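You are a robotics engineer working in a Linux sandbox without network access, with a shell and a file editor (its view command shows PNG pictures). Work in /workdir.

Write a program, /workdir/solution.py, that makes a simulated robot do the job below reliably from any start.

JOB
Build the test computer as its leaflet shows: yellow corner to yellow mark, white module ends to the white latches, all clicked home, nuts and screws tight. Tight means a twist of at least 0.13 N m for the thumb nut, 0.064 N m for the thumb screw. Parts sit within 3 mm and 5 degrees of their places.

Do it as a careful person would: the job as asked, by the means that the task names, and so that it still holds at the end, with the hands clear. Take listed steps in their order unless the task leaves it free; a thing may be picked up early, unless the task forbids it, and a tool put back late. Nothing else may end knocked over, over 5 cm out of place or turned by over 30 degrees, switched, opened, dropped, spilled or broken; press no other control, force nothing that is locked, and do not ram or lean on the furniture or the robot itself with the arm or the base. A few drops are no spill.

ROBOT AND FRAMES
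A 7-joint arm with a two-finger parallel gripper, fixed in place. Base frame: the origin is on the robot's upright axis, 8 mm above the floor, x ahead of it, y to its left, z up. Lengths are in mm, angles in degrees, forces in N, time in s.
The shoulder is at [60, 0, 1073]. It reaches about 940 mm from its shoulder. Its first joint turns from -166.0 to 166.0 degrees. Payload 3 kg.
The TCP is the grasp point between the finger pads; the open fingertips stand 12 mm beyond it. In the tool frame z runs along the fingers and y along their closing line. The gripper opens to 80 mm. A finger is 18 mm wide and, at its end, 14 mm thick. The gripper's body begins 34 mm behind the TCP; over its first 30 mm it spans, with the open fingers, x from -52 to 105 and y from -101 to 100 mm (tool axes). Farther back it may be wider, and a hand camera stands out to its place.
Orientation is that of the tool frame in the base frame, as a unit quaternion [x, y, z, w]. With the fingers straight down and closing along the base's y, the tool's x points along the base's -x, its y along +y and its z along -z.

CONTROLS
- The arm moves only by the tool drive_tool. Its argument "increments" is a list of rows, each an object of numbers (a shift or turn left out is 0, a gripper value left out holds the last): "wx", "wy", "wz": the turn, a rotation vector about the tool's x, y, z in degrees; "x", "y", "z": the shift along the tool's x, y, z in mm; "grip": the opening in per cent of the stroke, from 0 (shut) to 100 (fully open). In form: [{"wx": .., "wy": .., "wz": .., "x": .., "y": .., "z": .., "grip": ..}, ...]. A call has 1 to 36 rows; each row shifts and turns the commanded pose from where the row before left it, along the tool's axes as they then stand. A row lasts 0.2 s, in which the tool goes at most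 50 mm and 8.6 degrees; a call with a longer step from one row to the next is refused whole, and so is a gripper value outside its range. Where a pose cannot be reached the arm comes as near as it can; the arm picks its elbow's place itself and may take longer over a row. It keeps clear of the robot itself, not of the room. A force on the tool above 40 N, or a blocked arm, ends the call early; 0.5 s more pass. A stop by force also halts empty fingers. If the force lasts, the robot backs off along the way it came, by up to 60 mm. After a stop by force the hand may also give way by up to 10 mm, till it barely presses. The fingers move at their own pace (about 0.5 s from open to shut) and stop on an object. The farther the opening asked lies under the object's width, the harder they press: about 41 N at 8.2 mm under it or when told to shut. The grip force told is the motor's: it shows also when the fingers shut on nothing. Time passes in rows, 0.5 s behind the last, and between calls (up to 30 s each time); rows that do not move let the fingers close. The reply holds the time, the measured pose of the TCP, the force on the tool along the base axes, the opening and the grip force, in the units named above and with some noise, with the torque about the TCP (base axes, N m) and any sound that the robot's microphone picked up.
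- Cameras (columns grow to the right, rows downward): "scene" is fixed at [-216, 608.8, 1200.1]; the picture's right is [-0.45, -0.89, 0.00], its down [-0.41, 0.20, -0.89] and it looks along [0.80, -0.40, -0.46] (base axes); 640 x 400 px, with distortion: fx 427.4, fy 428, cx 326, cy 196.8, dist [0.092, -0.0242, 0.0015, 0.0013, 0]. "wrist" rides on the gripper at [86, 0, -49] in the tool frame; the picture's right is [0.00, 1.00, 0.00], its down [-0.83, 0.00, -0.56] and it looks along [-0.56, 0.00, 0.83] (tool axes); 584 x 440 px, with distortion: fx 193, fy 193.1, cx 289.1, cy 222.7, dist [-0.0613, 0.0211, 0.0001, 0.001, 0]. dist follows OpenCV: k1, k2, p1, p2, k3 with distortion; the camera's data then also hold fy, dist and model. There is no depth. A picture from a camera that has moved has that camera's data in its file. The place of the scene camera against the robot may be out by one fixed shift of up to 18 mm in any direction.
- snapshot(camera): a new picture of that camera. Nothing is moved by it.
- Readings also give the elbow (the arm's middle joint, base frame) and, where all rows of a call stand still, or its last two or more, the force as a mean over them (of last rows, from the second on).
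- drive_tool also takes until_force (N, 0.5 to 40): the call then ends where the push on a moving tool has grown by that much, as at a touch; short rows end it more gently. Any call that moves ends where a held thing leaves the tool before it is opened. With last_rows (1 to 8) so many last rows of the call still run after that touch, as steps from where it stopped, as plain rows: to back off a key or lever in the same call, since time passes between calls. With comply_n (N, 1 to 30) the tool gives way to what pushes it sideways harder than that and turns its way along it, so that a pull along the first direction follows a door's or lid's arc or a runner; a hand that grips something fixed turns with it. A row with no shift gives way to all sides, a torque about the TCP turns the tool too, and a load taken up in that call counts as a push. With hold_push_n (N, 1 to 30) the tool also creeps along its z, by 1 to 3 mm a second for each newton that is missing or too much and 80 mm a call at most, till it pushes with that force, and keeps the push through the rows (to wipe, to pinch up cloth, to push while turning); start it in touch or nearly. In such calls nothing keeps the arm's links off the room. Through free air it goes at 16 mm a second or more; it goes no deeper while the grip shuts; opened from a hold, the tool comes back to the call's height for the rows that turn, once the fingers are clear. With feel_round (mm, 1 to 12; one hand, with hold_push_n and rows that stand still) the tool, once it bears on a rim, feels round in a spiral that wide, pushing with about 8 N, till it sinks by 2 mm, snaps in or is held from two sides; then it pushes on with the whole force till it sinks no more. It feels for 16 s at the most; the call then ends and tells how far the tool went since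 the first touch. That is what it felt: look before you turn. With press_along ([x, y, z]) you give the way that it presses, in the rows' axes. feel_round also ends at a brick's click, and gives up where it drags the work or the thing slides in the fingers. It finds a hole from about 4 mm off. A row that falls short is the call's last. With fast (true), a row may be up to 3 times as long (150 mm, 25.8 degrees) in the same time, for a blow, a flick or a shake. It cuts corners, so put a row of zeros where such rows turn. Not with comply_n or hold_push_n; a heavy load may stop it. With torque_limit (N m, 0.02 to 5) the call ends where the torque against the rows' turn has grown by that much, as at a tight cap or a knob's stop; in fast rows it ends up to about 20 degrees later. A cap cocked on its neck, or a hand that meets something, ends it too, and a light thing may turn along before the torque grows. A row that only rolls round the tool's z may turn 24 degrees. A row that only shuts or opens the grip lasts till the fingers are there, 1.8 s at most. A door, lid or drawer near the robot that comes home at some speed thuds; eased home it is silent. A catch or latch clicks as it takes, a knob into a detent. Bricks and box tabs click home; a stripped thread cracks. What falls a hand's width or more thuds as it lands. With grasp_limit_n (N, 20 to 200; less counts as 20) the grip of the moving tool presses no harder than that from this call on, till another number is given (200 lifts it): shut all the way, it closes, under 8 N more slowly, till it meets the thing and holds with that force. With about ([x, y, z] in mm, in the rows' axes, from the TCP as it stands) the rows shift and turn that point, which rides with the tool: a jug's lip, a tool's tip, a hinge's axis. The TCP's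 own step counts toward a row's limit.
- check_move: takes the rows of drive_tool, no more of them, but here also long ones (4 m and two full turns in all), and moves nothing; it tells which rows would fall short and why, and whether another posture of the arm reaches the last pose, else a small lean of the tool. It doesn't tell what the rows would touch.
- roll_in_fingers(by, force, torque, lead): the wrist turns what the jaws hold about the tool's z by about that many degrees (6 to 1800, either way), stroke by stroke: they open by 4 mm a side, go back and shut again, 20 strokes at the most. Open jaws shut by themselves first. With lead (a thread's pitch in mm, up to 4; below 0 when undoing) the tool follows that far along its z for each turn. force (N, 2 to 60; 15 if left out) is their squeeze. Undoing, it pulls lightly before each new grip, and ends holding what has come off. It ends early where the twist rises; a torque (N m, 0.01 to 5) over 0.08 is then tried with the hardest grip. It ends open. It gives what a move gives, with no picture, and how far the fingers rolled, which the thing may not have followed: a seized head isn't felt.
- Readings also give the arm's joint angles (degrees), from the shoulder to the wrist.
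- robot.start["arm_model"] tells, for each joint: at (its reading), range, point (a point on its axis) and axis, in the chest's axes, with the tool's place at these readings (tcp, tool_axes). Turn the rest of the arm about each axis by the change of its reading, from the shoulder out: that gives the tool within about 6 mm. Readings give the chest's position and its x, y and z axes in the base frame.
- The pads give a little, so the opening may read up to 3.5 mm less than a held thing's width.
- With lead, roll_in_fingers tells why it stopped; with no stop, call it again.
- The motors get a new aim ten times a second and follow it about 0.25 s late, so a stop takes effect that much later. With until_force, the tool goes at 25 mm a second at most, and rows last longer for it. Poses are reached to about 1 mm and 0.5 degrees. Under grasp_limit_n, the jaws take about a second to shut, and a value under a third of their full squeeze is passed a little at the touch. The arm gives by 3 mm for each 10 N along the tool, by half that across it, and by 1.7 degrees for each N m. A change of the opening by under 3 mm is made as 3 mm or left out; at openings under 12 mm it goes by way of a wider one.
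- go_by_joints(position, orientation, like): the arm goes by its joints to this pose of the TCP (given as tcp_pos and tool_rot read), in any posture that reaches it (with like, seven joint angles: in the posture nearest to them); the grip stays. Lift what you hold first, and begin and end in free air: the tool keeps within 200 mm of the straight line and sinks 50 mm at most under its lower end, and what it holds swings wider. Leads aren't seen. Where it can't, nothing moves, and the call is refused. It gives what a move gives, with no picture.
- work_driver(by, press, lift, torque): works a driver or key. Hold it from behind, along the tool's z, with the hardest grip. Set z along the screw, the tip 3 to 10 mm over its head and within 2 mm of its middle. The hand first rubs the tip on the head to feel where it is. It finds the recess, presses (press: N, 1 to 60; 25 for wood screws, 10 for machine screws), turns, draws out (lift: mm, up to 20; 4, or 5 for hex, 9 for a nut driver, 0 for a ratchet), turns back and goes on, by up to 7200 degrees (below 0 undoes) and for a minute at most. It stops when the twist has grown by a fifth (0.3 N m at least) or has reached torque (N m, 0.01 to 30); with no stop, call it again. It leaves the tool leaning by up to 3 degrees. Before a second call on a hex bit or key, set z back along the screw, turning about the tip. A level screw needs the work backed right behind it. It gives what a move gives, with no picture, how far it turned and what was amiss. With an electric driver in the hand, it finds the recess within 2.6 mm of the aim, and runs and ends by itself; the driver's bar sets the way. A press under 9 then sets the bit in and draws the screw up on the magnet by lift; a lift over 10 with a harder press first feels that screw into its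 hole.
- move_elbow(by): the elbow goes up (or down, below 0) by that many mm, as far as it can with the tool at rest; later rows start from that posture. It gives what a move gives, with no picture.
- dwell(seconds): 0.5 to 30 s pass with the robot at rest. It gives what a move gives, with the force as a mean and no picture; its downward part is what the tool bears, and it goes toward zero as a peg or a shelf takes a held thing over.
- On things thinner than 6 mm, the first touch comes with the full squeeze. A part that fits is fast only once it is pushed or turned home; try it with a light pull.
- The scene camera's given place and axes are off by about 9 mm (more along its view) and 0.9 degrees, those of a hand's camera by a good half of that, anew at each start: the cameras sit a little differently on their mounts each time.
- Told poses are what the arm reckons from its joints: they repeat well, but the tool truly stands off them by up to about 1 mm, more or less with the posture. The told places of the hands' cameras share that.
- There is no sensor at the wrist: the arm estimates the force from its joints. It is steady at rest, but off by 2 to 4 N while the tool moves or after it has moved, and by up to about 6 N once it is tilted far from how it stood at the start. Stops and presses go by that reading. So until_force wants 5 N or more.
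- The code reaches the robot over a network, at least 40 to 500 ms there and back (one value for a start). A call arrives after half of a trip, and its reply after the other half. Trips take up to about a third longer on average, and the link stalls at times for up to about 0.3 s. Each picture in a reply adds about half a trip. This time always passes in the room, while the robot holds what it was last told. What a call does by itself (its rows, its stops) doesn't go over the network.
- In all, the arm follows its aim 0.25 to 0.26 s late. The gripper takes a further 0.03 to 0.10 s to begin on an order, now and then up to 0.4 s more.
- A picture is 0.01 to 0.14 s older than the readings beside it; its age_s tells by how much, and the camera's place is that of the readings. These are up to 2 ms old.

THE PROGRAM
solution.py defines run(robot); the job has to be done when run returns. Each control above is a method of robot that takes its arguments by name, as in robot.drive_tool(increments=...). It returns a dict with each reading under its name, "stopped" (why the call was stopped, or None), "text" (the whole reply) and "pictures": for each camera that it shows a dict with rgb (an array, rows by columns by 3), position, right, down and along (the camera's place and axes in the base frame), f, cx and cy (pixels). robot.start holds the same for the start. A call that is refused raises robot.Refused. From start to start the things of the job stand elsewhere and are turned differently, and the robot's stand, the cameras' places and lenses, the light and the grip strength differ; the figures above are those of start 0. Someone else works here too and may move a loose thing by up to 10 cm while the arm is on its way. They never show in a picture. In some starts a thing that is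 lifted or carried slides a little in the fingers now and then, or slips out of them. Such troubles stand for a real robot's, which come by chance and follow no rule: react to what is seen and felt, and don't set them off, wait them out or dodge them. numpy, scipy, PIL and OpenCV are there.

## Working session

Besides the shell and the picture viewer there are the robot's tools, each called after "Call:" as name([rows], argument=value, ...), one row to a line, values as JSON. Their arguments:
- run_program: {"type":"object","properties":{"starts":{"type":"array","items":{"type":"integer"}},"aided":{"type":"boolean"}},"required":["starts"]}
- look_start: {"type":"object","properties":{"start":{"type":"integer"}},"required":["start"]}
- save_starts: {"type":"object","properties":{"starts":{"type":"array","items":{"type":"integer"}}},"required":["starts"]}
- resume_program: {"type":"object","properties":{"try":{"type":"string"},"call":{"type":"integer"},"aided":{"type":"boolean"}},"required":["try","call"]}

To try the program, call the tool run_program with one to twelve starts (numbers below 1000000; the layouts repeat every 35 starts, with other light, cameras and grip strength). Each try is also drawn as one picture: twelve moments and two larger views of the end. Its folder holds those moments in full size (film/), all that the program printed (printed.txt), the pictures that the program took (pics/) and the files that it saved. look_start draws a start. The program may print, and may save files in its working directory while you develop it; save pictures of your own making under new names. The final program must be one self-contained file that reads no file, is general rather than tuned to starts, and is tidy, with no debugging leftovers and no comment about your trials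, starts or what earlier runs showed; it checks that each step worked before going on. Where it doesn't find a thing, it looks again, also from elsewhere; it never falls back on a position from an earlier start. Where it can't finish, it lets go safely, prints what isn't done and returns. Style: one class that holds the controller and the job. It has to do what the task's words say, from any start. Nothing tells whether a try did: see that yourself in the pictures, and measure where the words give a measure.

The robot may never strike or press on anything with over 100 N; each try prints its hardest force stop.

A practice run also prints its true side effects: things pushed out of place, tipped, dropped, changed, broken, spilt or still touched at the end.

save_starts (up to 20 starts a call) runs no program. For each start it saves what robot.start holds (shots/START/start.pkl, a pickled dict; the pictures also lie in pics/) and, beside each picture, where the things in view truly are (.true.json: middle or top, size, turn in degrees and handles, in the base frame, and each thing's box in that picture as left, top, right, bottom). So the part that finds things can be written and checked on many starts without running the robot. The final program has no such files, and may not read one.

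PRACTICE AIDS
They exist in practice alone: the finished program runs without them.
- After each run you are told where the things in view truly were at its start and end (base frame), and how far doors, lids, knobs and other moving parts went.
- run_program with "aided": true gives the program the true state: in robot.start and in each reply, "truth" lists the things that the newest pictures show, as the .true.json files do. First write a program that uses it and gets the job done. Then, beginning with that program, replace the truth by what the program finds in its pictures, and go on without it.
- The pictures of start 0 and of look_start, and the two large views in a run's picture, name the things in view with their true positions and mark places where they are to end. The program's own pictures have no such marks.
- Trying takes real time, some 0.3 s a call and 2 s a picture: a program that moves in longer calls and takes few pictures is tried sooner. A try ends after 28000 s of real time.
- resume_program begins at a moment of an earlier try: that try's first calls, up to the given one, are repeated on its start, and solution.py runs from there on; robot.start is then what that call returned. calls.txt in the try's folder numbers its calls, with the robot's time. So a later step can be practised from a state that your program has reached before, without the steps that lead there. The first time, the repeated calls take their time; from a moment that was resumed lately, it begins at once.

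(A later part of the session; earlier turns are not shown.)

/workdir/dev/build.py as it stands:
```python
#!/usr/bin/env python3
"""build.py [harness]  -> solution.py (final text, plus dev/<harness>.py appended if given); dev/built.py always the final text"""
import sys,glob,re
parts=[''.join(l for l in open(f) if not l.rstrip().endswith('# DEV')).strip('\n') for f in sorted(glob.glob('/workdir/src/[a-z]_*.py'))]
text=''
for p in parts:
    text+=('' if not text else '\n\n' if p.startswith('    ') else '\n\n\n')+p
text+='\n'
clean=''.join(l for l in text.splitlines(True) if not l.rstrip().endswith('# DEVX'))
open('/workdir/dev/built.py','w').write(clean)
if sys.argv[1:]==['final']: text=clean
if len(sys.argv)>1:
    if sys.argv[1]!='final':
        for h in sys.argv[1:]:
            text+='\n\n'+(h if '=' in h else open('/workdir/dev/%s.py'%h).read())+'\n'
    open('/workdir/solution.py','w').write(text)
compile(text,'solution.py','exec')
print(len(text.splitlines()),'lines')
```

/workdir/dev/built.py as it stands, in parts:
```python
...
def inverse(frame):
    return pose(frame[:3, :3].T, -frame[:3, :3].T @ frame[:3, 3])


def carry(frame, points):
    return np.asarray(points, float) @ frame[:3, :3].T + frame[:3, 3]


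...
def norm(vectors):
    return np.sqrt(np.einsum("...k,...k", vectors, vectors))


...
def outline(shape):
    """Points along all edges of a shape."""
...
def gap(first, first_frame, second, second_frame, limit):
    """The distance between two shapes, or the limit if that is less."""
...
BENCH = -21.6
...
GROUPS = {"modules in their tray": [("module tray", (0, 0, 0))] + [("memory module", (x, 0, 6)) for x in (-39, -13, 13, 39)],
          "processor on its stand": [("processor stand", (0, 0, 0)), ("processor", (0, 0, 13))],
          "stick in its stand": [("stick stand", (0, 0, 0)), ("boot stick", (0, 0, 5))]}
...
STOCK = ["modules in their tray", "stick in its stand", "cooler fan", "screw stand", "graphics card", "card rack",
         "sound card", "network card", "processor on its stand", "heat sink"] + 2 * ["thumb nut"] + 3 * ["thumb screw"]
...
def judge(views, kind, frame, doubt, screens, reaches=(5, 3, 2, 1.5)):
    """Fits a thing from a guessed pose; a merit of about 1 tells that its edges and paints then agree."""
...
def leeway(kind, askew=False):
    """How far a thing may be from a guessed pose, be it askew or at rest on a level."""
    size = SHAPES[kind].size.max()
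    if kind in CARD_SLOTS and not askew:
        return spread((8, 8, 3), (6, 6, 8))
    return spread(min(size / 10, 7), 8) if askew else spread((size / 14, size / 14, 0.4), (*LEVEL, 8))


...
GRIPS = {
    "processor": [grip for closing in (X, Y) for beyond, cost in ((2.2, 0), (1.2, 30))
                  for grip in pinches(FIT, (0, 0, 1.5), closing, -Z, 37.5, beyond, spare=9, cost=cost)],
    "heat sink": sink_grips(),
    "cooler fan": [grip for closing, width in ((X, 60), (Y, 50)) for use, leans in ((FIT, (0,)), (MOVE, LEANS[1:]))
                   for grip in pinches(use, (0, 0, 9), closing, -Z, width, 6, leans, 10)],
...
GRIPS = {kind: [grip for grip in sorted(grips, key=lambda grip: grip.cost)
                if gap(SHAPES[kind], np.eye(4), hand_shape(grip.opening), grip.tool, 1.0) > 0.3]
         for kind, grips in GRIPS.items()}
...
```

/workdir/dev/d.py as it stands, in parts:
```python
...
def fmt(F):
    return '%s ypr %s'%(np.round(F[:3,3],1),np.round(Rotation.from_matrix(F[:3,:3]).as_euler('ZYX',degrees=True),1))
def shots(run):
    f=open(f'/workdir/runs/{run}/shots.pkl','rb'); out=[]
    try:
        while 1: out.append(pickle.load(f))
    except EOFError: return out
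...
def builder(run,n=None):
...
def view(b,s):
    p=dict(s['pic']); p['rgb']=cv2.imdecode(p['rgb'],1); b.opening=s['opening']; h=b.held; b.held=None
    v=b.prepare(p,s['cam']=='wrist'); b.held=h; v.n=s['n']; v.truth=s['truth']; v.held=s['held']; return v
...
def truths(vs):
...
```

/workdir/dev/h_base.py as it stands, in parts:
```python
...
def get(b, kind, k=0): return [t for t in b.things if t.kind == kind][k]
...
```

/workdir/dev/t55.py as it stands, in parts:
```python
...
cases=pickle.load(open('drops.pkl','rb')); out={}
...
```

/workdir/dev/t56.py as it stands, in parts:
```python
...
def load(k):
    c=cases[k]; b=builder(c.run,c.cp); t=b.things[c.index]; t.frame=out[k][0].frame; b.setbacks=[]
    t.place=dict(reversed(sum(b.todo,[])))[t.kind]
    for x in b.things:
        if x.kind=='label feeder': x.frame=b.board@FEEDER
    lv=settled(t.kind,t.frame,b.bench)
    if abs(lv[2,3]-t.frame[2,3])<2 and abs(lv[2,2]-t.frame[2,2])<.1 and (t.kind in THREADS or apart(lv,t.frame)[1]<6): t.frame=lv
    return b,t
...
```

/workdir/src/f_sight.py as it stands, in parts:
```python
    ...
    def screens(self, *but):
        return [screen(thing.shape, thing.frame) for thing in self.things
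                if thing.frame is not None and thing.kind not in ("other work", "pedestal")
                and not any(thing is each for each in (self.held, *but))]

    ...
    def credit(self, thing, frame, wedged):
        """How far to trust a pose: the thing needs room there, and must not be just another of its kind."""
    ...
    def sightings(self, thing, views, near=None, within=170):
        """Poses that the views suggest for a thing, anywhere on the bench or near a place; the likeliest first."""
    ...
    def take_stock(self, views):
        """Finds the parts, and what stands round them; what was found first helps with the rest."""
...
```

```bash
cd /workdir/dev; cat > t57.py <<'E'
from d import *
import re
TN = {'memory module': 'long memory module'}
for r in sys.argv[1:]:
    n=int(re.search(r'# (\d+) t=\d+ STOCK',open(f'/workdir/runs/{r}/log.txt').read()).group(1))
    b=builder(r,0); vs=[view(b,s) for s in shots(r) if s['n']<=n and s['cam']=='wrist']
    b.examine=lambda t: []
    t0=time.time()
    try: b.take_stock(vs)
    except LookupError as e: print('LOOKUP',e)
    T=truths(vs); out=[]
    for t in b.things:
        if t.kind in STOCK or t.kind in GRIPS:
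            c=[x for x in T if x['name']==TN.get(t.kind,t.kind)]
            e=min([norm(carry(t.frame,t.shape.middle)-x['centre']) for x in c],default=0) if t.frame is not None else 99
            if e>9 or (t.kind in STOCK and t.merit<0.8): out.append((t.kind[:9],round(float(t.merit),2),round(float(e))))
    print(r,'%.0fs'%(time.time()-t0),out,flush=True)
E
python3 build.py >/dev/null; export OMP_NUM_THREADS=1 OPENBLAS_NUM_THREADS=1
(python3 t57.py 036_start46 036_start47 036_start48 036_start50 036_start51 036_start53 036_start54 036_start55 > o1.txt 2>&1 &  python3 t57.py 035_start45 035_start49 035_start52 035_start58 035_start60 035_start62 035_start65 035_start74 > o2.txt 2>&1; wait); cat o1.txt o2.txt
```

```text
LOOKUP no sight of the processor on its stand
036_start46 13s [('card rack', 0.0, 99), ('processor', 0.0, 99)]
036_start47 11s []
036_start48 13s []
036_start50 14s [('card rack', 0.0, 99)]
036_start51 14s []
036_start53 14s []
036_start54 14s [('heat sink', 0.72, 1)]
LOOKUP no sight of the processor on its stand
036_start55 15s [('card rack', 0.0, 99), ('processor', 0.0, 99)]
035_start45 14s [('thumb nut', 0.4, 17)]
035_start49 14s []
035_start52 14s [('card rack', 0.71, 0), ('heat sink', 0.0, 99)]
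035_start58 16s [('card rack', 0.0, 99)]
LOOKUP no sight of the modules in their tray
035_start60 16s [('modules i', 0.73, 0)]
035_start62 13s []
LOOKUP no sight of the processor on its stand
035_start65 12s [('processor', 0.0, 99)]
035_start74 14s [('card rack', 0.78, 0)]
```

```bash
cd /workdir/dev; cat > t58.py <<'E'
from d import *
import re
for a in sys.argv[1:]:
    r,kind=a.split(':'); kind=[k for k in STOCK if k.startswith(kind)][0]
    n=int(re.search(r'# (\d+) t=\d+ STOCK',open(f'/workdir/runs/{r}/log.txt').read()).group(1))
    b=builder(r,0); old={t.kind:t.frame for t in b.things}; vs=[view(b,s) for s in shots(r) if s['n']<=n and s['cam']=='wrist']
    b.examine=lambda t: []; b.unpack=lambda:0
    try: b.take_stock(vs)
    except LookupError as e: pass
    t=[t for t in b.things if t.kind==kind][0]; F=old[GROUPS[kind][0][0] if kind in GROUPS else kind]
    j=judge(vs,kind,F,leeway(kind)/2,b.screens(t))
    print(r,kind,len(vs),'true',fmt(inverse(b.board)@F),'merit %.2f credit %.2f'%(j.merit,b.credit(t,j.frame,False)),[(o.kind,round(gap(t.shape,j.frame,o.shape,o.frame,3),1)) for o in b.things if o is not t and o.frame is not None and gap(t.shape,j.frame,o.shape,o.frame,3)<2], 'low',carry(j.frame, outline(t.shape))[:, 2].min() - b.bench)
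    for f in itertools.islice(b.sightings(t,vs),10): print('   %.2f'%f.merit,np.round((inverse(b.board)@f.frame)[:2,3]),end='')
    print()
E
python3 t58.py 036_start46:card 036_start46:proc 036_start55:proc 035_start65:proc 035_start58:card 036_start50:card 035_start52:heat 035_start60:mod
```

```text
036_start46 card rack 22 true [-274.8  138.5  -22.2] ypr [-12.9  -0.   -0. ] merit 1.39 credit 1.00 [('graphics card', np.float64(-6.3)), ('sound card', np.float64(-6.4)), ('network card', np.float64(-6.4))] low -0.6093310552552111
   1.38 [-275.  138.]   1.54 [-275.  138.]   1.38 [-275.  138.]   1.49 [-275.  138.]
036_start46 processor on its stand 22 true [ 231.4 -143.6  -21.9] ypr [-20.8  -0.   -0. ] merit 2.19 credit 1.00 [] low -0.31632479870313546
   0.02 [-204.  152.]   0.04 [-215.   98.]   0.11 [-301.  117.]   0.00 [507. 119.]   0.19 [-327.  123.]   0.01 [-488. -185.]   2.20 [ 231. -144.]   0.00 [-427. -185.]   0.10 [-314.  177.]   0.22 [200. 219.]
036_start55 processor on its stand 23 true [215.3 -67.  -22.2] ypr [-16.9  -0.    0. ] merit 2.07 credit 1.00 [] low -0.7886183653806711
   0.05 [-307.   39.]   0.01 [-282.   43.]   0.04 [-312.   94.]   0.02 [-285.   94.]   2.07 [215. -67.]   0.00 [507. 113.]   0.00 [503. 160.]   0.01 [-458. -184.]   0.00 [ -8. 219.]   0.00 [-552. -183.]
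035_start65 processor on its stand 19 true [ 207.8 -141.8  -21.8] ypr [ 1.6 -0.  -0. ] merit 1.53 credit 1.00 [] low -0.42177252404485444
   0.00 [-104.  199.]   0.00 [502. 167.]   0.04 [-167.  223.]   0.01 [-475. -182.]   1.55 [ 208. -142.]   0.00 [-395. -184.]   0.02 [468.  13.]   0.12 [131. 260.]   0.00 [-271. -186.]   0.01 [-139. -190.]
035_start58 card rack 22 true [-296.5   83.3  -21.9] ypr [24.3 -0.  -0. ] merit 1.27 credit 1.00 [('graphics card', np.float64(-5.7)), ('sound card', np.float64(-6.3)), ('network card', np.float64(-6.4))] low -0.2905975787103898
   1.25 [-297.   83.]   1.26 [-297.   83.]   1.26 [-297.   83.]   1.25 [-297.   83.]
036_start50 card rack 41 true [-301.6  135.5  -22.4] ypr [16.1  0.  -0. ] merit 1.51 credit 1.00 [('graphics card', np.float64(-6.1)), ('sound card', np.float64(-6.1)), ('network card', np.float64(-5.9))] low -0.8269669747120361
   1.40 [-302.  135.]   1.39 [-302.  135.]   1.40 [-302.  135.]   1.48 [-302.  135.]   0.00 [232.  71.]Traceback (most recent call last):
  File "/workdir/dev/t58.py", line 11, in <module>
    j=judge(vs,kind,F,leeway(kind)/2,b.screens(t))
  File "/workdir/dev/built.py", line 916, in judge
    views = telling_views(views, shape, frame, screens)[:7]
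            ~~~~~~~~~~~~~^^^^^^^^^^^^^^^^^^^^^^^^^^^^^^
  File "/workdir/dev/built.py", line 908, in telling_views
    toward = view.eye[:3, 3] - carry(frame, shape.middle)
                               ~~~~~^^^^^^^^^^^^^^^^^^^^^
  File "/workdir/dev/built.py", line 44, in carry
    return np.asarray(points, float) @ frame[:3, :3].T + frame[:3, 3]
                                       ~~~~~^^^^^^^^
TypeError: 'NoneType' object is not subscriptable
```

```bash
cd /workdir/dev; grep -n "passed its limit" ../runs/036_start46/log.txt | cut -c1-420; grep -n "passed its limit" ../runs/03[45]_start*/log.txt | sed -E 's/.tcp_pos.*stopped/ /' | cut -c1-300
```

```text
1071:862 [1623] drive_tool {'increments': '7 rows grip None'} -> {'stopped': 'stopped in row 5: the force on the tool passed its limit at 40 N (the readings are from after the stop); the commanded pose is now the measured one', 't': 1630.5, 'tcp_pos': [564.9, 249.8, 817.6], 'force': [-1.5, 2.1, -0.4], 'ft_torque': [-0.56, -0.32, -0.17], 'opening': 5.6, 'grip_force': 32.8, 'joint angles': [10.7, 27.0, 14.4, 125.6, -11
1072:# 862 t=1630 MISHAP stopped in row 5: the force on the tool passed its limit at 40 N (the readings are from after the stop); the commanded pose is now the measured one ['carry_out', 'insert', 'slot_in', 'lead', 'creep', 'drive', 'drive']
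1378:1096 [2271] drive_tool {'increments': '7 rows grip None'} -> {'stopped': 'stopped in row 7: the force on the tool passed its limit at 147 N (the readings are from after the stop); the commanded pose is now the measured one', 't': 2011.3, 'tcp_pos': [562.7, 249.2, 814.0], 'force': [-0.6, 3.3, 1.3], 'mean force': [-3.23, 1.12, 29.16], 'ft_torque': [-0.47, -0.09, -0.25], 'opening': 5.6, 'grip_force': 33.3, 'joint a
1379:# 1096 t=2011 MISHAP stopped in row 7: the force on the tool passed its limit at 147 N (the readings are from after the stop); the commanded pose is now the measured one ['carry_out', 'insert', 'press', 'creep', 'drive', 'drive']
1812:1400 [3013] drive_tool {'increments': '7 rows grip None'} -> {'stopped': 'stopped in row 2: the force on the tool passed its limit at 40 N (the readings are from after the stop); the commanded pose is now the measured one', 't': 2538.5, 'tcp_pos': [563.9, 249.9, 813.4], 'force': [-1.5, 2.8, 1.5], 'ft_torque': [-0.41, -0.03, -0.26], 'opening': 5.6, 'grip_force': 32.8, 'joint angles': [24.9, 27.0, 1.4, 124.3, -1.1
1813:# 1400 t=2538 MISHAP stopped in row 2: the force on the tool passed its limit at 40 N (the readings are from after the stop); the commanded pose is now the measured one ['carry_out', 'insert', 'press', 'creep', 'drive', 'drive']
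../runs/034_start36/log.txt:1154:892 [1968] drive_tool {'increments': '8 rows grip None', 'until_force': 12} -> {'stopped': 'stopped in row 8: the force on the tool passed its limit at 40 N (the readings are from after the stop); the commanded pose is now the measured one', 't': 1889.9,   in row 8':
../runs/034_start36/log.txt:1155:# 892 t=1890 MISHAP stopped in row 8: the force on the tool passed its limit at 40 N (the readings are from after the stop); the commanded pose is now the measured one ['carry_out', 'pick', 'settle', 'glide', 'drive']
../runs/034_start56/log.txt:1347:1039 [2218] drive_tool {'increments': '8 rows grip None', 'until_force': 10} -> {'stopped': 'stopped in row 8: the force on the tool passed its limit at 40 N (the readings are from after the stop); the commanded pose is now the measured one', 't': 2061.9,   in row 8'
../runs/034_start56/log.txt:1348:# 1039 t=2062 MISHAP stopped in row 8: the force on the tool passed its limit at 40 N (the readings are from after the stop); the commanded pose is now the measured one ['carry_out', 'shove', 'settle', 'glide', 'drive']
../runs/034_start56/log.txt:1585:1250 [2478] drive_tool {'increments': '8 rows grip None', 'until_force': 10} -> {'stopped': 'stopped in row 8: the force on the tool passed its limit at 40 N (the readings are from after the stop); the commanded pose is now the measured one', 't': 2401.2,   in row 8'
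../runs/034_start56/log.txt:1586:# 1250 t=2401 MISHAP stopped in row 8: the force on the tool passed its limit at 40 N (the readings are from after the stop); the commanded pose is now the measured one ['carry_out', 'shove', 'settle', 'glide', 'drive']
../runs/034_start56/log.txt:1710:1362 [2594] drive_tool {'increments': '12 rows grip None', 'until_force': 12} -> {'stopped': 'stopped in row 10: the force on the tool passed its limit at 40 N (the readings are from after the stop); the commanded pose is now the measured one', 't': 2565.5,   in row 
../runs/034_start56/log.txt:1711:# 1362 t=2566 MISHAP stopped in row 10: the force on the tool passed its limit at 40 N (the readings are from after the stop); the commanded pose is now the measured one ['carry_out', 'shove', 'glide', 'drive']
../runs/034_start56/log.txt:2444:LookupError: too many tries; last mishap: stopped in row 10: the force on the tool passed its limit at 40 N (the readings are from after the stop); the commanded pose is now the measured one
../runs/035_start60/log.txt:1538:1169 [3182] drive_tool {'increments': '11 rows grip None'} -> {'stopped': 'stopped in row 10: the force on the tool passed its limit at 40 N (the readings are from after the stop); the commanded pose is now the measured one', 't': 2758.7,   in row 10': 'the force on 
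../runs/035_start60/log.txt:1539:# 1169 t=2759 MISHAP stopped in row 10: the force on the tool passed its limit at 40 N (the readings are from after the stop); the commanded pose is now the measured one ['carry_out', 'insert', 'peg_in', 'probe', 'touch', 'lead', 'creep', 'drive']
```

```bash
cd /workdir/dev; grep -h -o "'heard': [^}]*" ../runs/03[0-8]_start*/log.txt | cut -c1-60 | sed -E "s/, '[a-z ]*':.*//" | sort | uniq -c | sort -rn | head -12; grep -l "pop" ../runs/03*/log.txt; sed -n '/^def make_shape/,/^def gap/p' ../src/a_geom.py | head -60; sed -n '/^def gap/,$p' ../src/a_geom.py; grep -n -A3 '"memory module":\|"processor":\|"cooler fan":\|"heat sink":\|"boot stick":' ../src/c_models.py | cut -c1-220
```

```text
    470 'heard': 'snap'
     28 'heard': 'thud'
      2 'heard': 'thud, thud'
      2 'heard': 'thud', 'stopped in row 15': 'the held thing left t
      2 'heard': 'pop'
      1 'heard': 'thud, thud, thud, thud'
      1 'heard': 'thud', 'stopped in row 4': 'the held thing left th
../runs/036_start50/log.txt
../runs/036_start57/log.txt
69:    "processor": make_shape([block(37.5, 37.5, (0, 1.1), "green"), block(32.5, 32.5, (1.1, 4.2), "white")] + [
70-        block((-18.8, -18.8 + side), (-18.8, -8.8 - side), (1.3, 4.4), "yellow", False) for side in (2, 5, 8)], 2),
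71:    "heat sink": sink_shape(),
72-    "thumb nut": make_shape([rod(0, 0, 11.8, (0, 16.2), "metal"), rod(0, 0, 17.7, (16.2, 30), "yellow")], 1.5),
73:    "cooler fan": make_shape([block(60, 50, (0.2, 15.3), "black"), rod(0, 0, 44, (15.3, 15.6), "copper"),
74-                              rod(0, 0, 38, (0.1, 0.2), "copper", False),
75-                              block(30, 2.6, (0, 0.1), "black"), block(2.6, 30, (0, 0.1), "black")]),
76:    "memory module": make_shape([block(6, (-52.5, 66.3), (7, 38), "blue"), block(6, (-66.3, -52.5), (7, 15), "blue"),
77-                                 block(6.3, (-66.4, -52.5), (15, 38), "white"), block(1.4, 133, (0, 7), "any", False)]),
78-    "sound card": card_shape("yellow", -58, 59),
79-    "network card": card_shape("green", -48, 52.9),
--
83:    "boot stick": make_shape([block(17.1, 8.2, (12, 44.4), "orange"), block(12, 4.5, (0, 12), "metal")], 2),
84-    "processor stand": make_shape([block(44, 44, (0, 3.3), "pink"), block(22, 22, (3.3, 13), "pink")]),
85-    "stick stand": make_shape([block(40, 30, (0, 14), "pink")]),
86-    "module tray": make_shape([block(104, 145, (0, 12.8), "pink")], 4),
```

```bash
cd /workdir/dev; grep -h "'pop'" ../runs/036_start5[07]/log.txt | cut -c1-200; grep -n -B3 -A3 "'pop'" ../runs/036_start57/log.txt | grep '#' | cut -c1-200; cd ../src; grep -n "^def \|^class " a_geom.py b_vision.py c_models.py | cut -d: -f3 | cut -d'(' -f1 | sed 's/def //' | tr '\n' ' '; echo; for f in make_shape outline distance_to gap hand_shape sink_shape card_shape; do sed -n "/^def $f(/,/^\$/p" a_geom.py b_vision.py c_models.py; done
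```

```text
2022 [3867] drive_tool {'increments': '6 rows grip None'} -> {'t': 3681.4, 'tcp_pos': [391.0, 241.0, 837.9], 'force': [0.0, 0.8, -0.9], 'ft_torque': [-0.34, 0.05, -0.09], 'opening': 8.2, 'grip_force':
812 [1263] drive_tool {'increments': '5 rows grip None', 'until_force': 32} -> {'t': 1109.5, 'tcp_pos': [427.7, 422.5, 833.1], 'force': [4.0, -0.1, -0.7], 'ft_torque': [0.03, 0.22, -0.15], 'opening': 
1095-# 811 t=1108 closed 5.2 want 6 32.1 [0.5, 3.6, -1.2]
1099-# 814 t=1111 in hand memory module 5.2 False [(0.4, '0.1 0.0 -0.0d'), (0.46, '0.2 2.0 -0.1d')] ERR [ 0.5 -0.6  3.3] yaw -37.0 tilt 5 z [817.0, 866.0] was ERR [ 0.4 -0.5  3.3] y
pose shift turn inverse carry nudge step_of adjoint apart between norm unit heading axes_from make_view distort to_pixels project rays on_level sample all_pixels free_range ramp colours tones likeness showing evidence block rod about make_shape cast screen in_sight cover_of edge_points visible_edges match_edges edge_rows edge_weights spread solve_edges fit_shape skin distance_to outline gap blobs fit_mount patches exposed agreement search_shape corners board_shape card_shape sink_shape hand_shape postures from_polar to_polar subdivide 
def make_shape(solids, spacing=2.5):
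    """Gathers solids into arrays, with sample points along their edges."""
    shape = Record(solids=solids, spacing=spacing, **{name: np.array([getattr(solid, name) for solid in solids])
                                                      for name in ("low", "high", "paint", "round")})
    rows = []
    for index, solid in enumerate(solids):
        size = solid.high - solid.low
        counts = np.clip(size / spacing, 1, 24).astype(int)
        shares = [(np.arange(count) + 0.5) / count for count in counts]
        if solid.edges and solid.round:
            for angle in np.linspace(0, 2 * np.pi, max(8, 3 * counts[0]), endpoint=False):
                cos, sin = np.cos(angle), np.sin(angle)
                rows += [(index, 0.5 + cos / 2, 0.5 + sin / 2, end, -sin, cos, 0, 0) for end in (0, 1)]
            rows += [(index, 0.5, 0.5, share, 0, 0, 1, side)
                     for share in shares[2] for side in (-1, 1) if size[2] > 1.5]
        elif solid.edges:
            for axis, first, second in itertools.product(np.flatnonzero(size > 1.5), (0, 1), (0, 1)):
                rows += [(index, *np.roll([share, first, second], axis), *np.eye(3)[axis], 0)
                         for share in shares[axis]]
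    rows = np.array(rows).reshape(-1, 8)
    shape.owner, shape.share, shape.tangent, shape.flank = (
        rows[:, 0].astype(int), rows[:, 1:4], rows[:, 4:7], rows[:, 7])
    shape.middle = (shape.low.min(0) + shape.high.max(0)) / 2
    shape.size = shape.high.max(0) - shape.low.min(0)
    return shape

def outline(shape):
    """Points along all edges of a shape."""
    if not hasattr(shape, "outline"):
        points = []
        for solid in shape.solids:
            size, middle = solid.high - solid.low, (solid.high + solid.low) / 2
            lines = [np.linspace(solid.low[k], solid.high[k], int(size[k] / shape.spacing) + 2) for k in range(3)]
            if solid.round:
                points += [(*(middle[:2] + size[0] / 2 * np.array([np.cos(angle), np.sin(angle)])), z)
                           for angle in np.arange(12) * np.pi / 6 for z in (*lines[2][:-1:3], solid.high[2])]
            else:
                ends = list(zip(solid.low, solid.high))
                for axis in range(3):
                    points += itertools.product(*ends[:axis], lines[axis], *ends[axis + 1:])
        shape.outline = np.unique(np.round(points, 1), axis=0)
    return shape.outline

def distance_to(shape, points):
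    """Signed distances of points, given in the shape's frame, from its surface."""
    half = (shape.high - shape.low) / 2
    off = np.abs(points[:, None] - (shape.high + shape.low) / 2)
    over = off - half
    over[:, shape.round, 0] = norm(off[:, shape.round, :2]) - half[shape.round, 0]
    over[:, shape.round, 1] = -1e3
    return (norm(np.maximum(over, 0)) + np.minimum(over.max(2), 0)).min(1)

def gap(first, first_frame, second, second_frame, limit):
    """The distance between two shapes, or the limit if that is less."""
    reach = (norm(first.size) + norm(second.size)) / 2
    if norm(carry(first_frame, first.middle) - carry(second_frame, second.middle)) < reach + limit:
        relative = inverse(first_frame) @ second_frame
        for shape, other, frame in ((first, second, relative), (second, first, inverse(relative))):
            points = carry(frame, outline(other))
            near = np.all(np.abs(points - shape.middle) < shape.size / 2 + limit, axis=1)
            if near.any():
                limit = min(limit, distance_to(shape, points[near]).min())
    return limit

def hand_shape(opening, cache={}):
    """Fingers, body, camera and wrist as boxes in the tool frame."""
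    half = round(opening) / 2
    if half not in cache:
        solids = [block(width, (side * (half + inner), side * (half + outer)), z, "any", False)
                  for side in (-1, 1) for width, inner, outer, z in (
                      (18, 0, 14.5, (4, 12)), (18.5, 0, 16.5, (-1, 4)), (19, 0, 18.5, (-6, -1)),
                      (20, 3, 22, (-15, -6)), (21, 3, 26.5, (-34, -15)))]
        solids += [block(x, y, z, "any", False) for x, y, z in (
            (40, 202, (-52, -34)), (52, 204, (-75, -52)), (64, 208, (-126, -75)), ((-53, -20), 36, (-86, -42)),
            ((20, 80), 12, (-92, -56)), ((70, 95), 28, (-72, -34)), ((95, 100), 28, (-72, -41)),
            ((100, 105.5), 28, (-72, -48)), ((-85, -10), (-85, -10), (-150, -103)))]
        cache[half] = make_shape(solids + [rod(0, 0, 96, (-262, -100), "any", False)], 60)
    return cache[half]

def sink_shape():
    solids = [block(78, 56, (5.5, 36), "fins"), block(21.5, 124, (4, 6.4), "fins"),
              block(36, 36, (0, 5.5), "metal", False)]
    solids += [rod(0, y, 6, (6.4, 6.45), "black") for y in (-52, 52)]
    return make_shape(solids + corners((0, 0), (30.4, 25.4), 7, (36, 41)))

def card_shape(paint, end, top, *extras):
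    """Origin in the middle of the gold edge, y toward the bracket, z up."""
    return make_shape([block(1.6, (end, 77), (7, top), paint), block(1.7, 84, (0, 7), "yellow"),
                       block(17.8, (77, 78.5), (9, 69), "metal"), block(17.8, (78.5, 98.3), (67.5, 69), "metal"),
                       rod(0, 89.8, 6, (69, 69.05), "any"), block((-7.8, -0.8), (60.6, 77), (21.5, 39), "metal"), *extras])
```

```bash
cd /workdir/dev; cat t55.py; cat > t59.py <<'E'
from t56 import *
for k in map(int,sys.argv[1:]):
    b,t=load(k); F=inverse(b.board)@t.frame; P=carry(F,outline(t.shape))
    print(k,t.kind,cases[k].run,'mid',np.round(carry(F,t.shape.middle)),'axes z',np.round(F[2,:3],2),'zrange',np.round([P[:,2].min()-BENCH,P[:,2].max()-BENCH]),'radius %.0f'%norm((carry(t.frame,t.shape.middle)-b.shoulder)[:2]),[(o.kind,round(float(gap(t.shape,t.frame,o.shape,o.frame,12)))) for o in b.things if o is not t and o.frame is not None and gap(t.shape,t.frame,o.shape,o.frame,12)<12])
E
python3 t59.py 13 50 18 41 51 58 14 15 16 44 1 21 31; python3 t55.py 18 41 51 58 14 15 16 44
```

```text
from d import *
cases=pickle.load(open('drops.pkl','rb')); out={}
for f in sorted(glob.glob('found?.pkl')): out.update(pickle.load(open(f,'rb')))
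ims=[];lab=[]
for k in map(int,sys.argv[1:]):
    c=cases[k]; b=builder(c.run,c.cp); t=b.things[c.index]; ctr=np.array(c.truth['centre'])
    vs=[view(b,s) for s in shots(c.run) if s['n'] in out[k][1]]
    b.credit=lambda *a:1.0
    F=list(itertools.islice(b.sightings(t,vs,ctr+(20,-20,0),120),7))
    F.append(find_tumbled(vs,[b.masked(v,t) for v in vs],t.kind,ctr,b.screens(t)))
    print(k,[('%.2f e%.0f r%.1f'%(f.merit,norm(carry(f.frame,t.shape.middle)-ctr),b.room(t.shape,f.frame,5.0,[t]))) for f in F])
    f=max(F,key=lambda f:f.merit)
    for v in vs: ims.append(draw(v,t.shape,f.frame,210,screens=b.screens(t))); lab.append(str(k))
sheet(ims,9,labels=lab)
13 processor 036_start47 mid [186. -53. -12.] axes z [ 0.01 -0.46 -0.89] zrange [ 0. 20.] radius 547 [('board', 1), ('module tray', 0), ('memory module', 3)]
50 cooler fan 036_start55 mid [172. -20.   2.] axes z [ 0.59  0.   -0.81] zrange [ 0. 48.] radius 568 [('board', 1), ('module tray', 2), ('processor stand', 1)]
18 memory module 036_start48 mid [181.  25. -14.] axes z [-0.96 -0.   -0.29] zrange [-1. 14.] radius 634 [('board', 1), ('module tray', 9)]
41 memory module 036_start53 mid [178.  96. -13.] axes z [ 0.89 -0.    0.46] zrange [-1. 20.] radius 646 [('board', 1), ('module tray', 0)]
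51 memory module 036_start55 mid [175.   6. -11.] axes z [-0.9   0.   -0.43] zrange [-1. 19.] radius 594 [('board', 1), ('module tray', 8), ('processor stand', 2)]
58 memory module 036_start57 mid [15. 24. 11.] axes z [0.94 0.06 0.33] zrange [22. 46.] radius 591 [('board', -1), ('memory module', 0)]
14 graphics card 036_start47 mid [-199.  132.    5.] axes z [0.97 0.06 0.22] zrange [ 7. 50.] radius 729 [('board', 3), ('card rack', 0)]
15 network card 036_start47 mid [-197. -156.  -16.] axes z [ 1.    0.06 -0.  ] zrange [-0. 19.] radius 458 [('board', -4), ('thumb screw', 0)]
16 network card 036_start47 mid [-158. -165.  -16.] axes z [ 1.    0.06 -0.  ] zrange [-0. 19.] radius 434 [('board', -2), ('thumb screw', 0), ('thumb screw', 11)]
44 boot stick 036_start53 mid [ 134. -159.  -17.] axes z [ 0.  1. -0.] zrange [0. 8.] radius 410 [('board', 6)]
1 boot stick 034_start36 mid [  73. -103.    4.] axes z [ 0.02 -1.    0.03] zrange [21. 31.] radius 454 [('board', -1)]
21 memory module 036_start48 mid [-475. -132.  -18.] axes z [-1. -0. -0.] zrange [-0.  6.] radius 552 [('memory module', 6)]
31 processor 036_start51 mid [188. -78. -19.] axes z [-0. -0.  1.] zrange [-0.  4.] radius 509 [('board', 1), ('processor stand', -1)]
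18 ['0.12 e45 r-4.7', '1.81 e6 r-4.0', '3.15 e2 r0.7', '1.79 e6 r-4.0', '3.16 e2 r0.8', '3.70 e2 r0.6']
41 ['0.94 e6 r-4.7', '2.05 e1 r0.3', '0.90 e6 r-4.6', '2.05 e1 r0.3', '2.42 e1 r0.3']
51 ['0.14 e65 r-3.5', '2.66 e8 r-4.7', '3.80 e1 r0.9', '4.46 e1 r0.9']
58 ['0.08 e59 r-5.2', '0.51 e24 r-4.7', '0.96 e82 r-4.8', '0.53 e23 r-4.3', '1.47 e2 r-0.7', '1.01 e175 r5.0', '1.13 e151 r3.7', '1.72 e2 r-1.0']
14 ['0.13 e17 r-5.3', '1.10 e1 r0.1', '0.96 e59 r-5.7', '0.90 e3 r0.2', '0.78 e3 r0.2', '0.78 e176 r-5.8', '0.06 e95 r-5.3', '1.09 e1 r0.1']
15 ['3.49 e1 r-3.5', '4.09 e1 r-3.5', '3.48 e1 r-3.5', '4.09 e1 r-3.5']
16 ['1.63 e3 r-4.5', '4.92 e1 r-1.8', '4.20 e1 r-1.8', '4.19 e1 r-1.8', '4.92 e1 r-1.8']
44 ['0.01 e107 r-0.7', '1.88 e1 r5.0', '1.35 e2 r5.0', '0.19 e103 r5.0', '0.33 e13 r0.7', '2.07 e1 r5.0']
```

View /workdir/v/a.png

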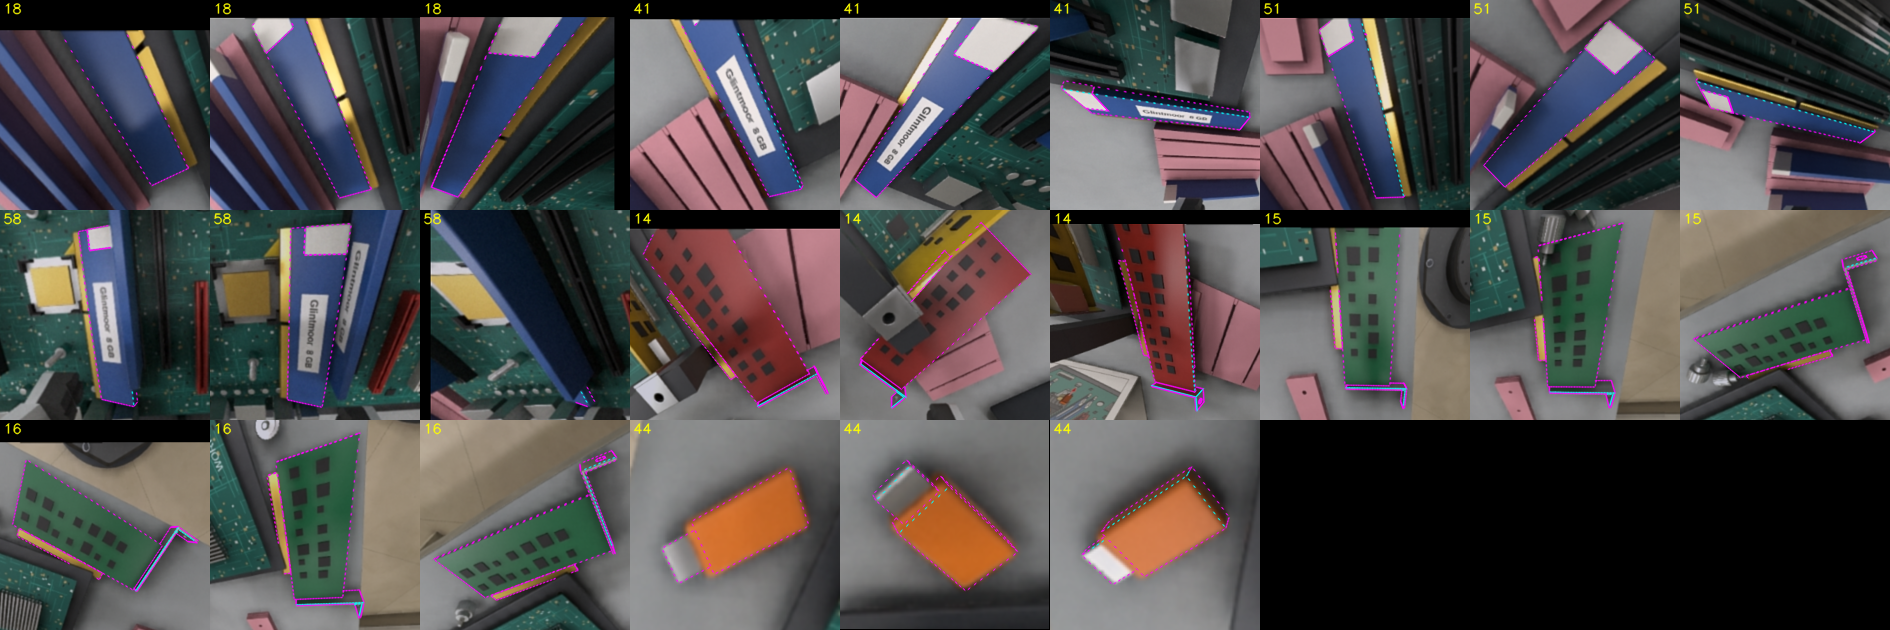

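```bash
cd /workdir/dev; cat h_x7.py | head -40; grep -n "hold_push" ../runs/038_start54/log.txt | head -4 | cut -c1-700
```

```text
def run(robot):
    b = begin(robot)
    try:
        b.find_board(); b.calibrate_scene(); b.views += b.survey(); b.take_stock(b.views)
        def drag(t, way, force):
            b.examine(t); before = carry(t.frame, t.shape.middle)
            mid = carry(t.frame, (t.shape.low[0] + t.shape.high[0]) / 2)
            d = cast(t.shape, carry(inverse(t.frame), mid + 100 * Z), (-Z @ t.frame[:3, :3])[None])[0][0]
            top = mid + (100 - d) * Z
            tools = [shift(*top) @ turn(Z, yaw) @ DOWNWARD @ shift(z=-TIP - 5) for yaw in range(0, 360, 15)]
            tool = max((x for x in tools if b.reachable(x) and b.reachable(shift(z=100) @ x)), key=lambda x: b.clearance(x, 0, 30, [t]) - b.posture(x).strain / 5)
            b.travel(shift(z=30) @ tool, 0); b.approach(tool)
            r = b.note(b.robot.drive_tool(increments=[{'z': 0}] * 10, hold_push_n=force)); b.lose_aim()
            push = b.board[:3, :3] @ np.array(way, float)
            rows = b.rows_for(subdivide([b.aim, shift(*push) @ b.aim], 3))[0]
            r = b.note(b.robot.drive_tool(increments=rows, hold_push_n=force)); b.lose_aim(); print(r['force'], r['stopped'])
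            b.glide(shift(z=30) @ b.aim, stride=8); t.askew = True
            b.examine(t); print(t.kind, way, force, np.round((carry(t.frame, t.shape.middle) - before) @ b.board[:3, :3], 1))
        for kind, way in (('network card', (-60, 0, 0)), ('network card', (-40, 0, 0)), ('sound card', (0, -60, 0))):
            try: drag(get(b, kind), way, 7)
            except Exception as e: print(kind, repr(e))
        t = get(b, 'memory module', 3); views = b.examine(t)
        goals = [(0.0, shift(*p) @ turn(Z, yaw) @ rest) for p in b.open_places(t, 2) for yaw in range(0, 360, 30) for rest in resting(t.kind, turn(Y, 35))]
        b.carry_out(b.best_move(t, b.picks(t, t.frame, 4), goals), views)
        drag(t, (0, 50, 0), 7)
    except Exception: print(traceback.format_exc())
95:88 [77] drive_tool {'increments': '10 rows grip None', 'hold_push_n': 7} -> {'t': 127.4, 'tcp_pos': [302.0, 608.5, 758.0], 'force': [-0.7, 1.7, 6.6], 'mean force': [-0.3, 1.32, 5.03], 'ft_torque': [-0.16, 0.11, 0.12], 'opening': 0.0, 'grip_force': 26.4, 'joint angles': [46.7, 48.8, 22.9, 99.3, -28.2, 37.7, -79.5]}
96:89 [82] drive_tool {'increments': '20 rows grip None', 'hold_push_n': 7} -> {'t': 132.2, 'tcp_pos': [264.8, 566.7, 758.2], 'force': [9.2, 6.0, 5.5], 'ft_torque': [-0.36, 0.46, -0.49], 'opening': 0.0, 'grip_force': 26.9, 'joint angles': [46.1, 42.5, 23.1, 111.9, -29.3, 31.5, -74.4]}
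```

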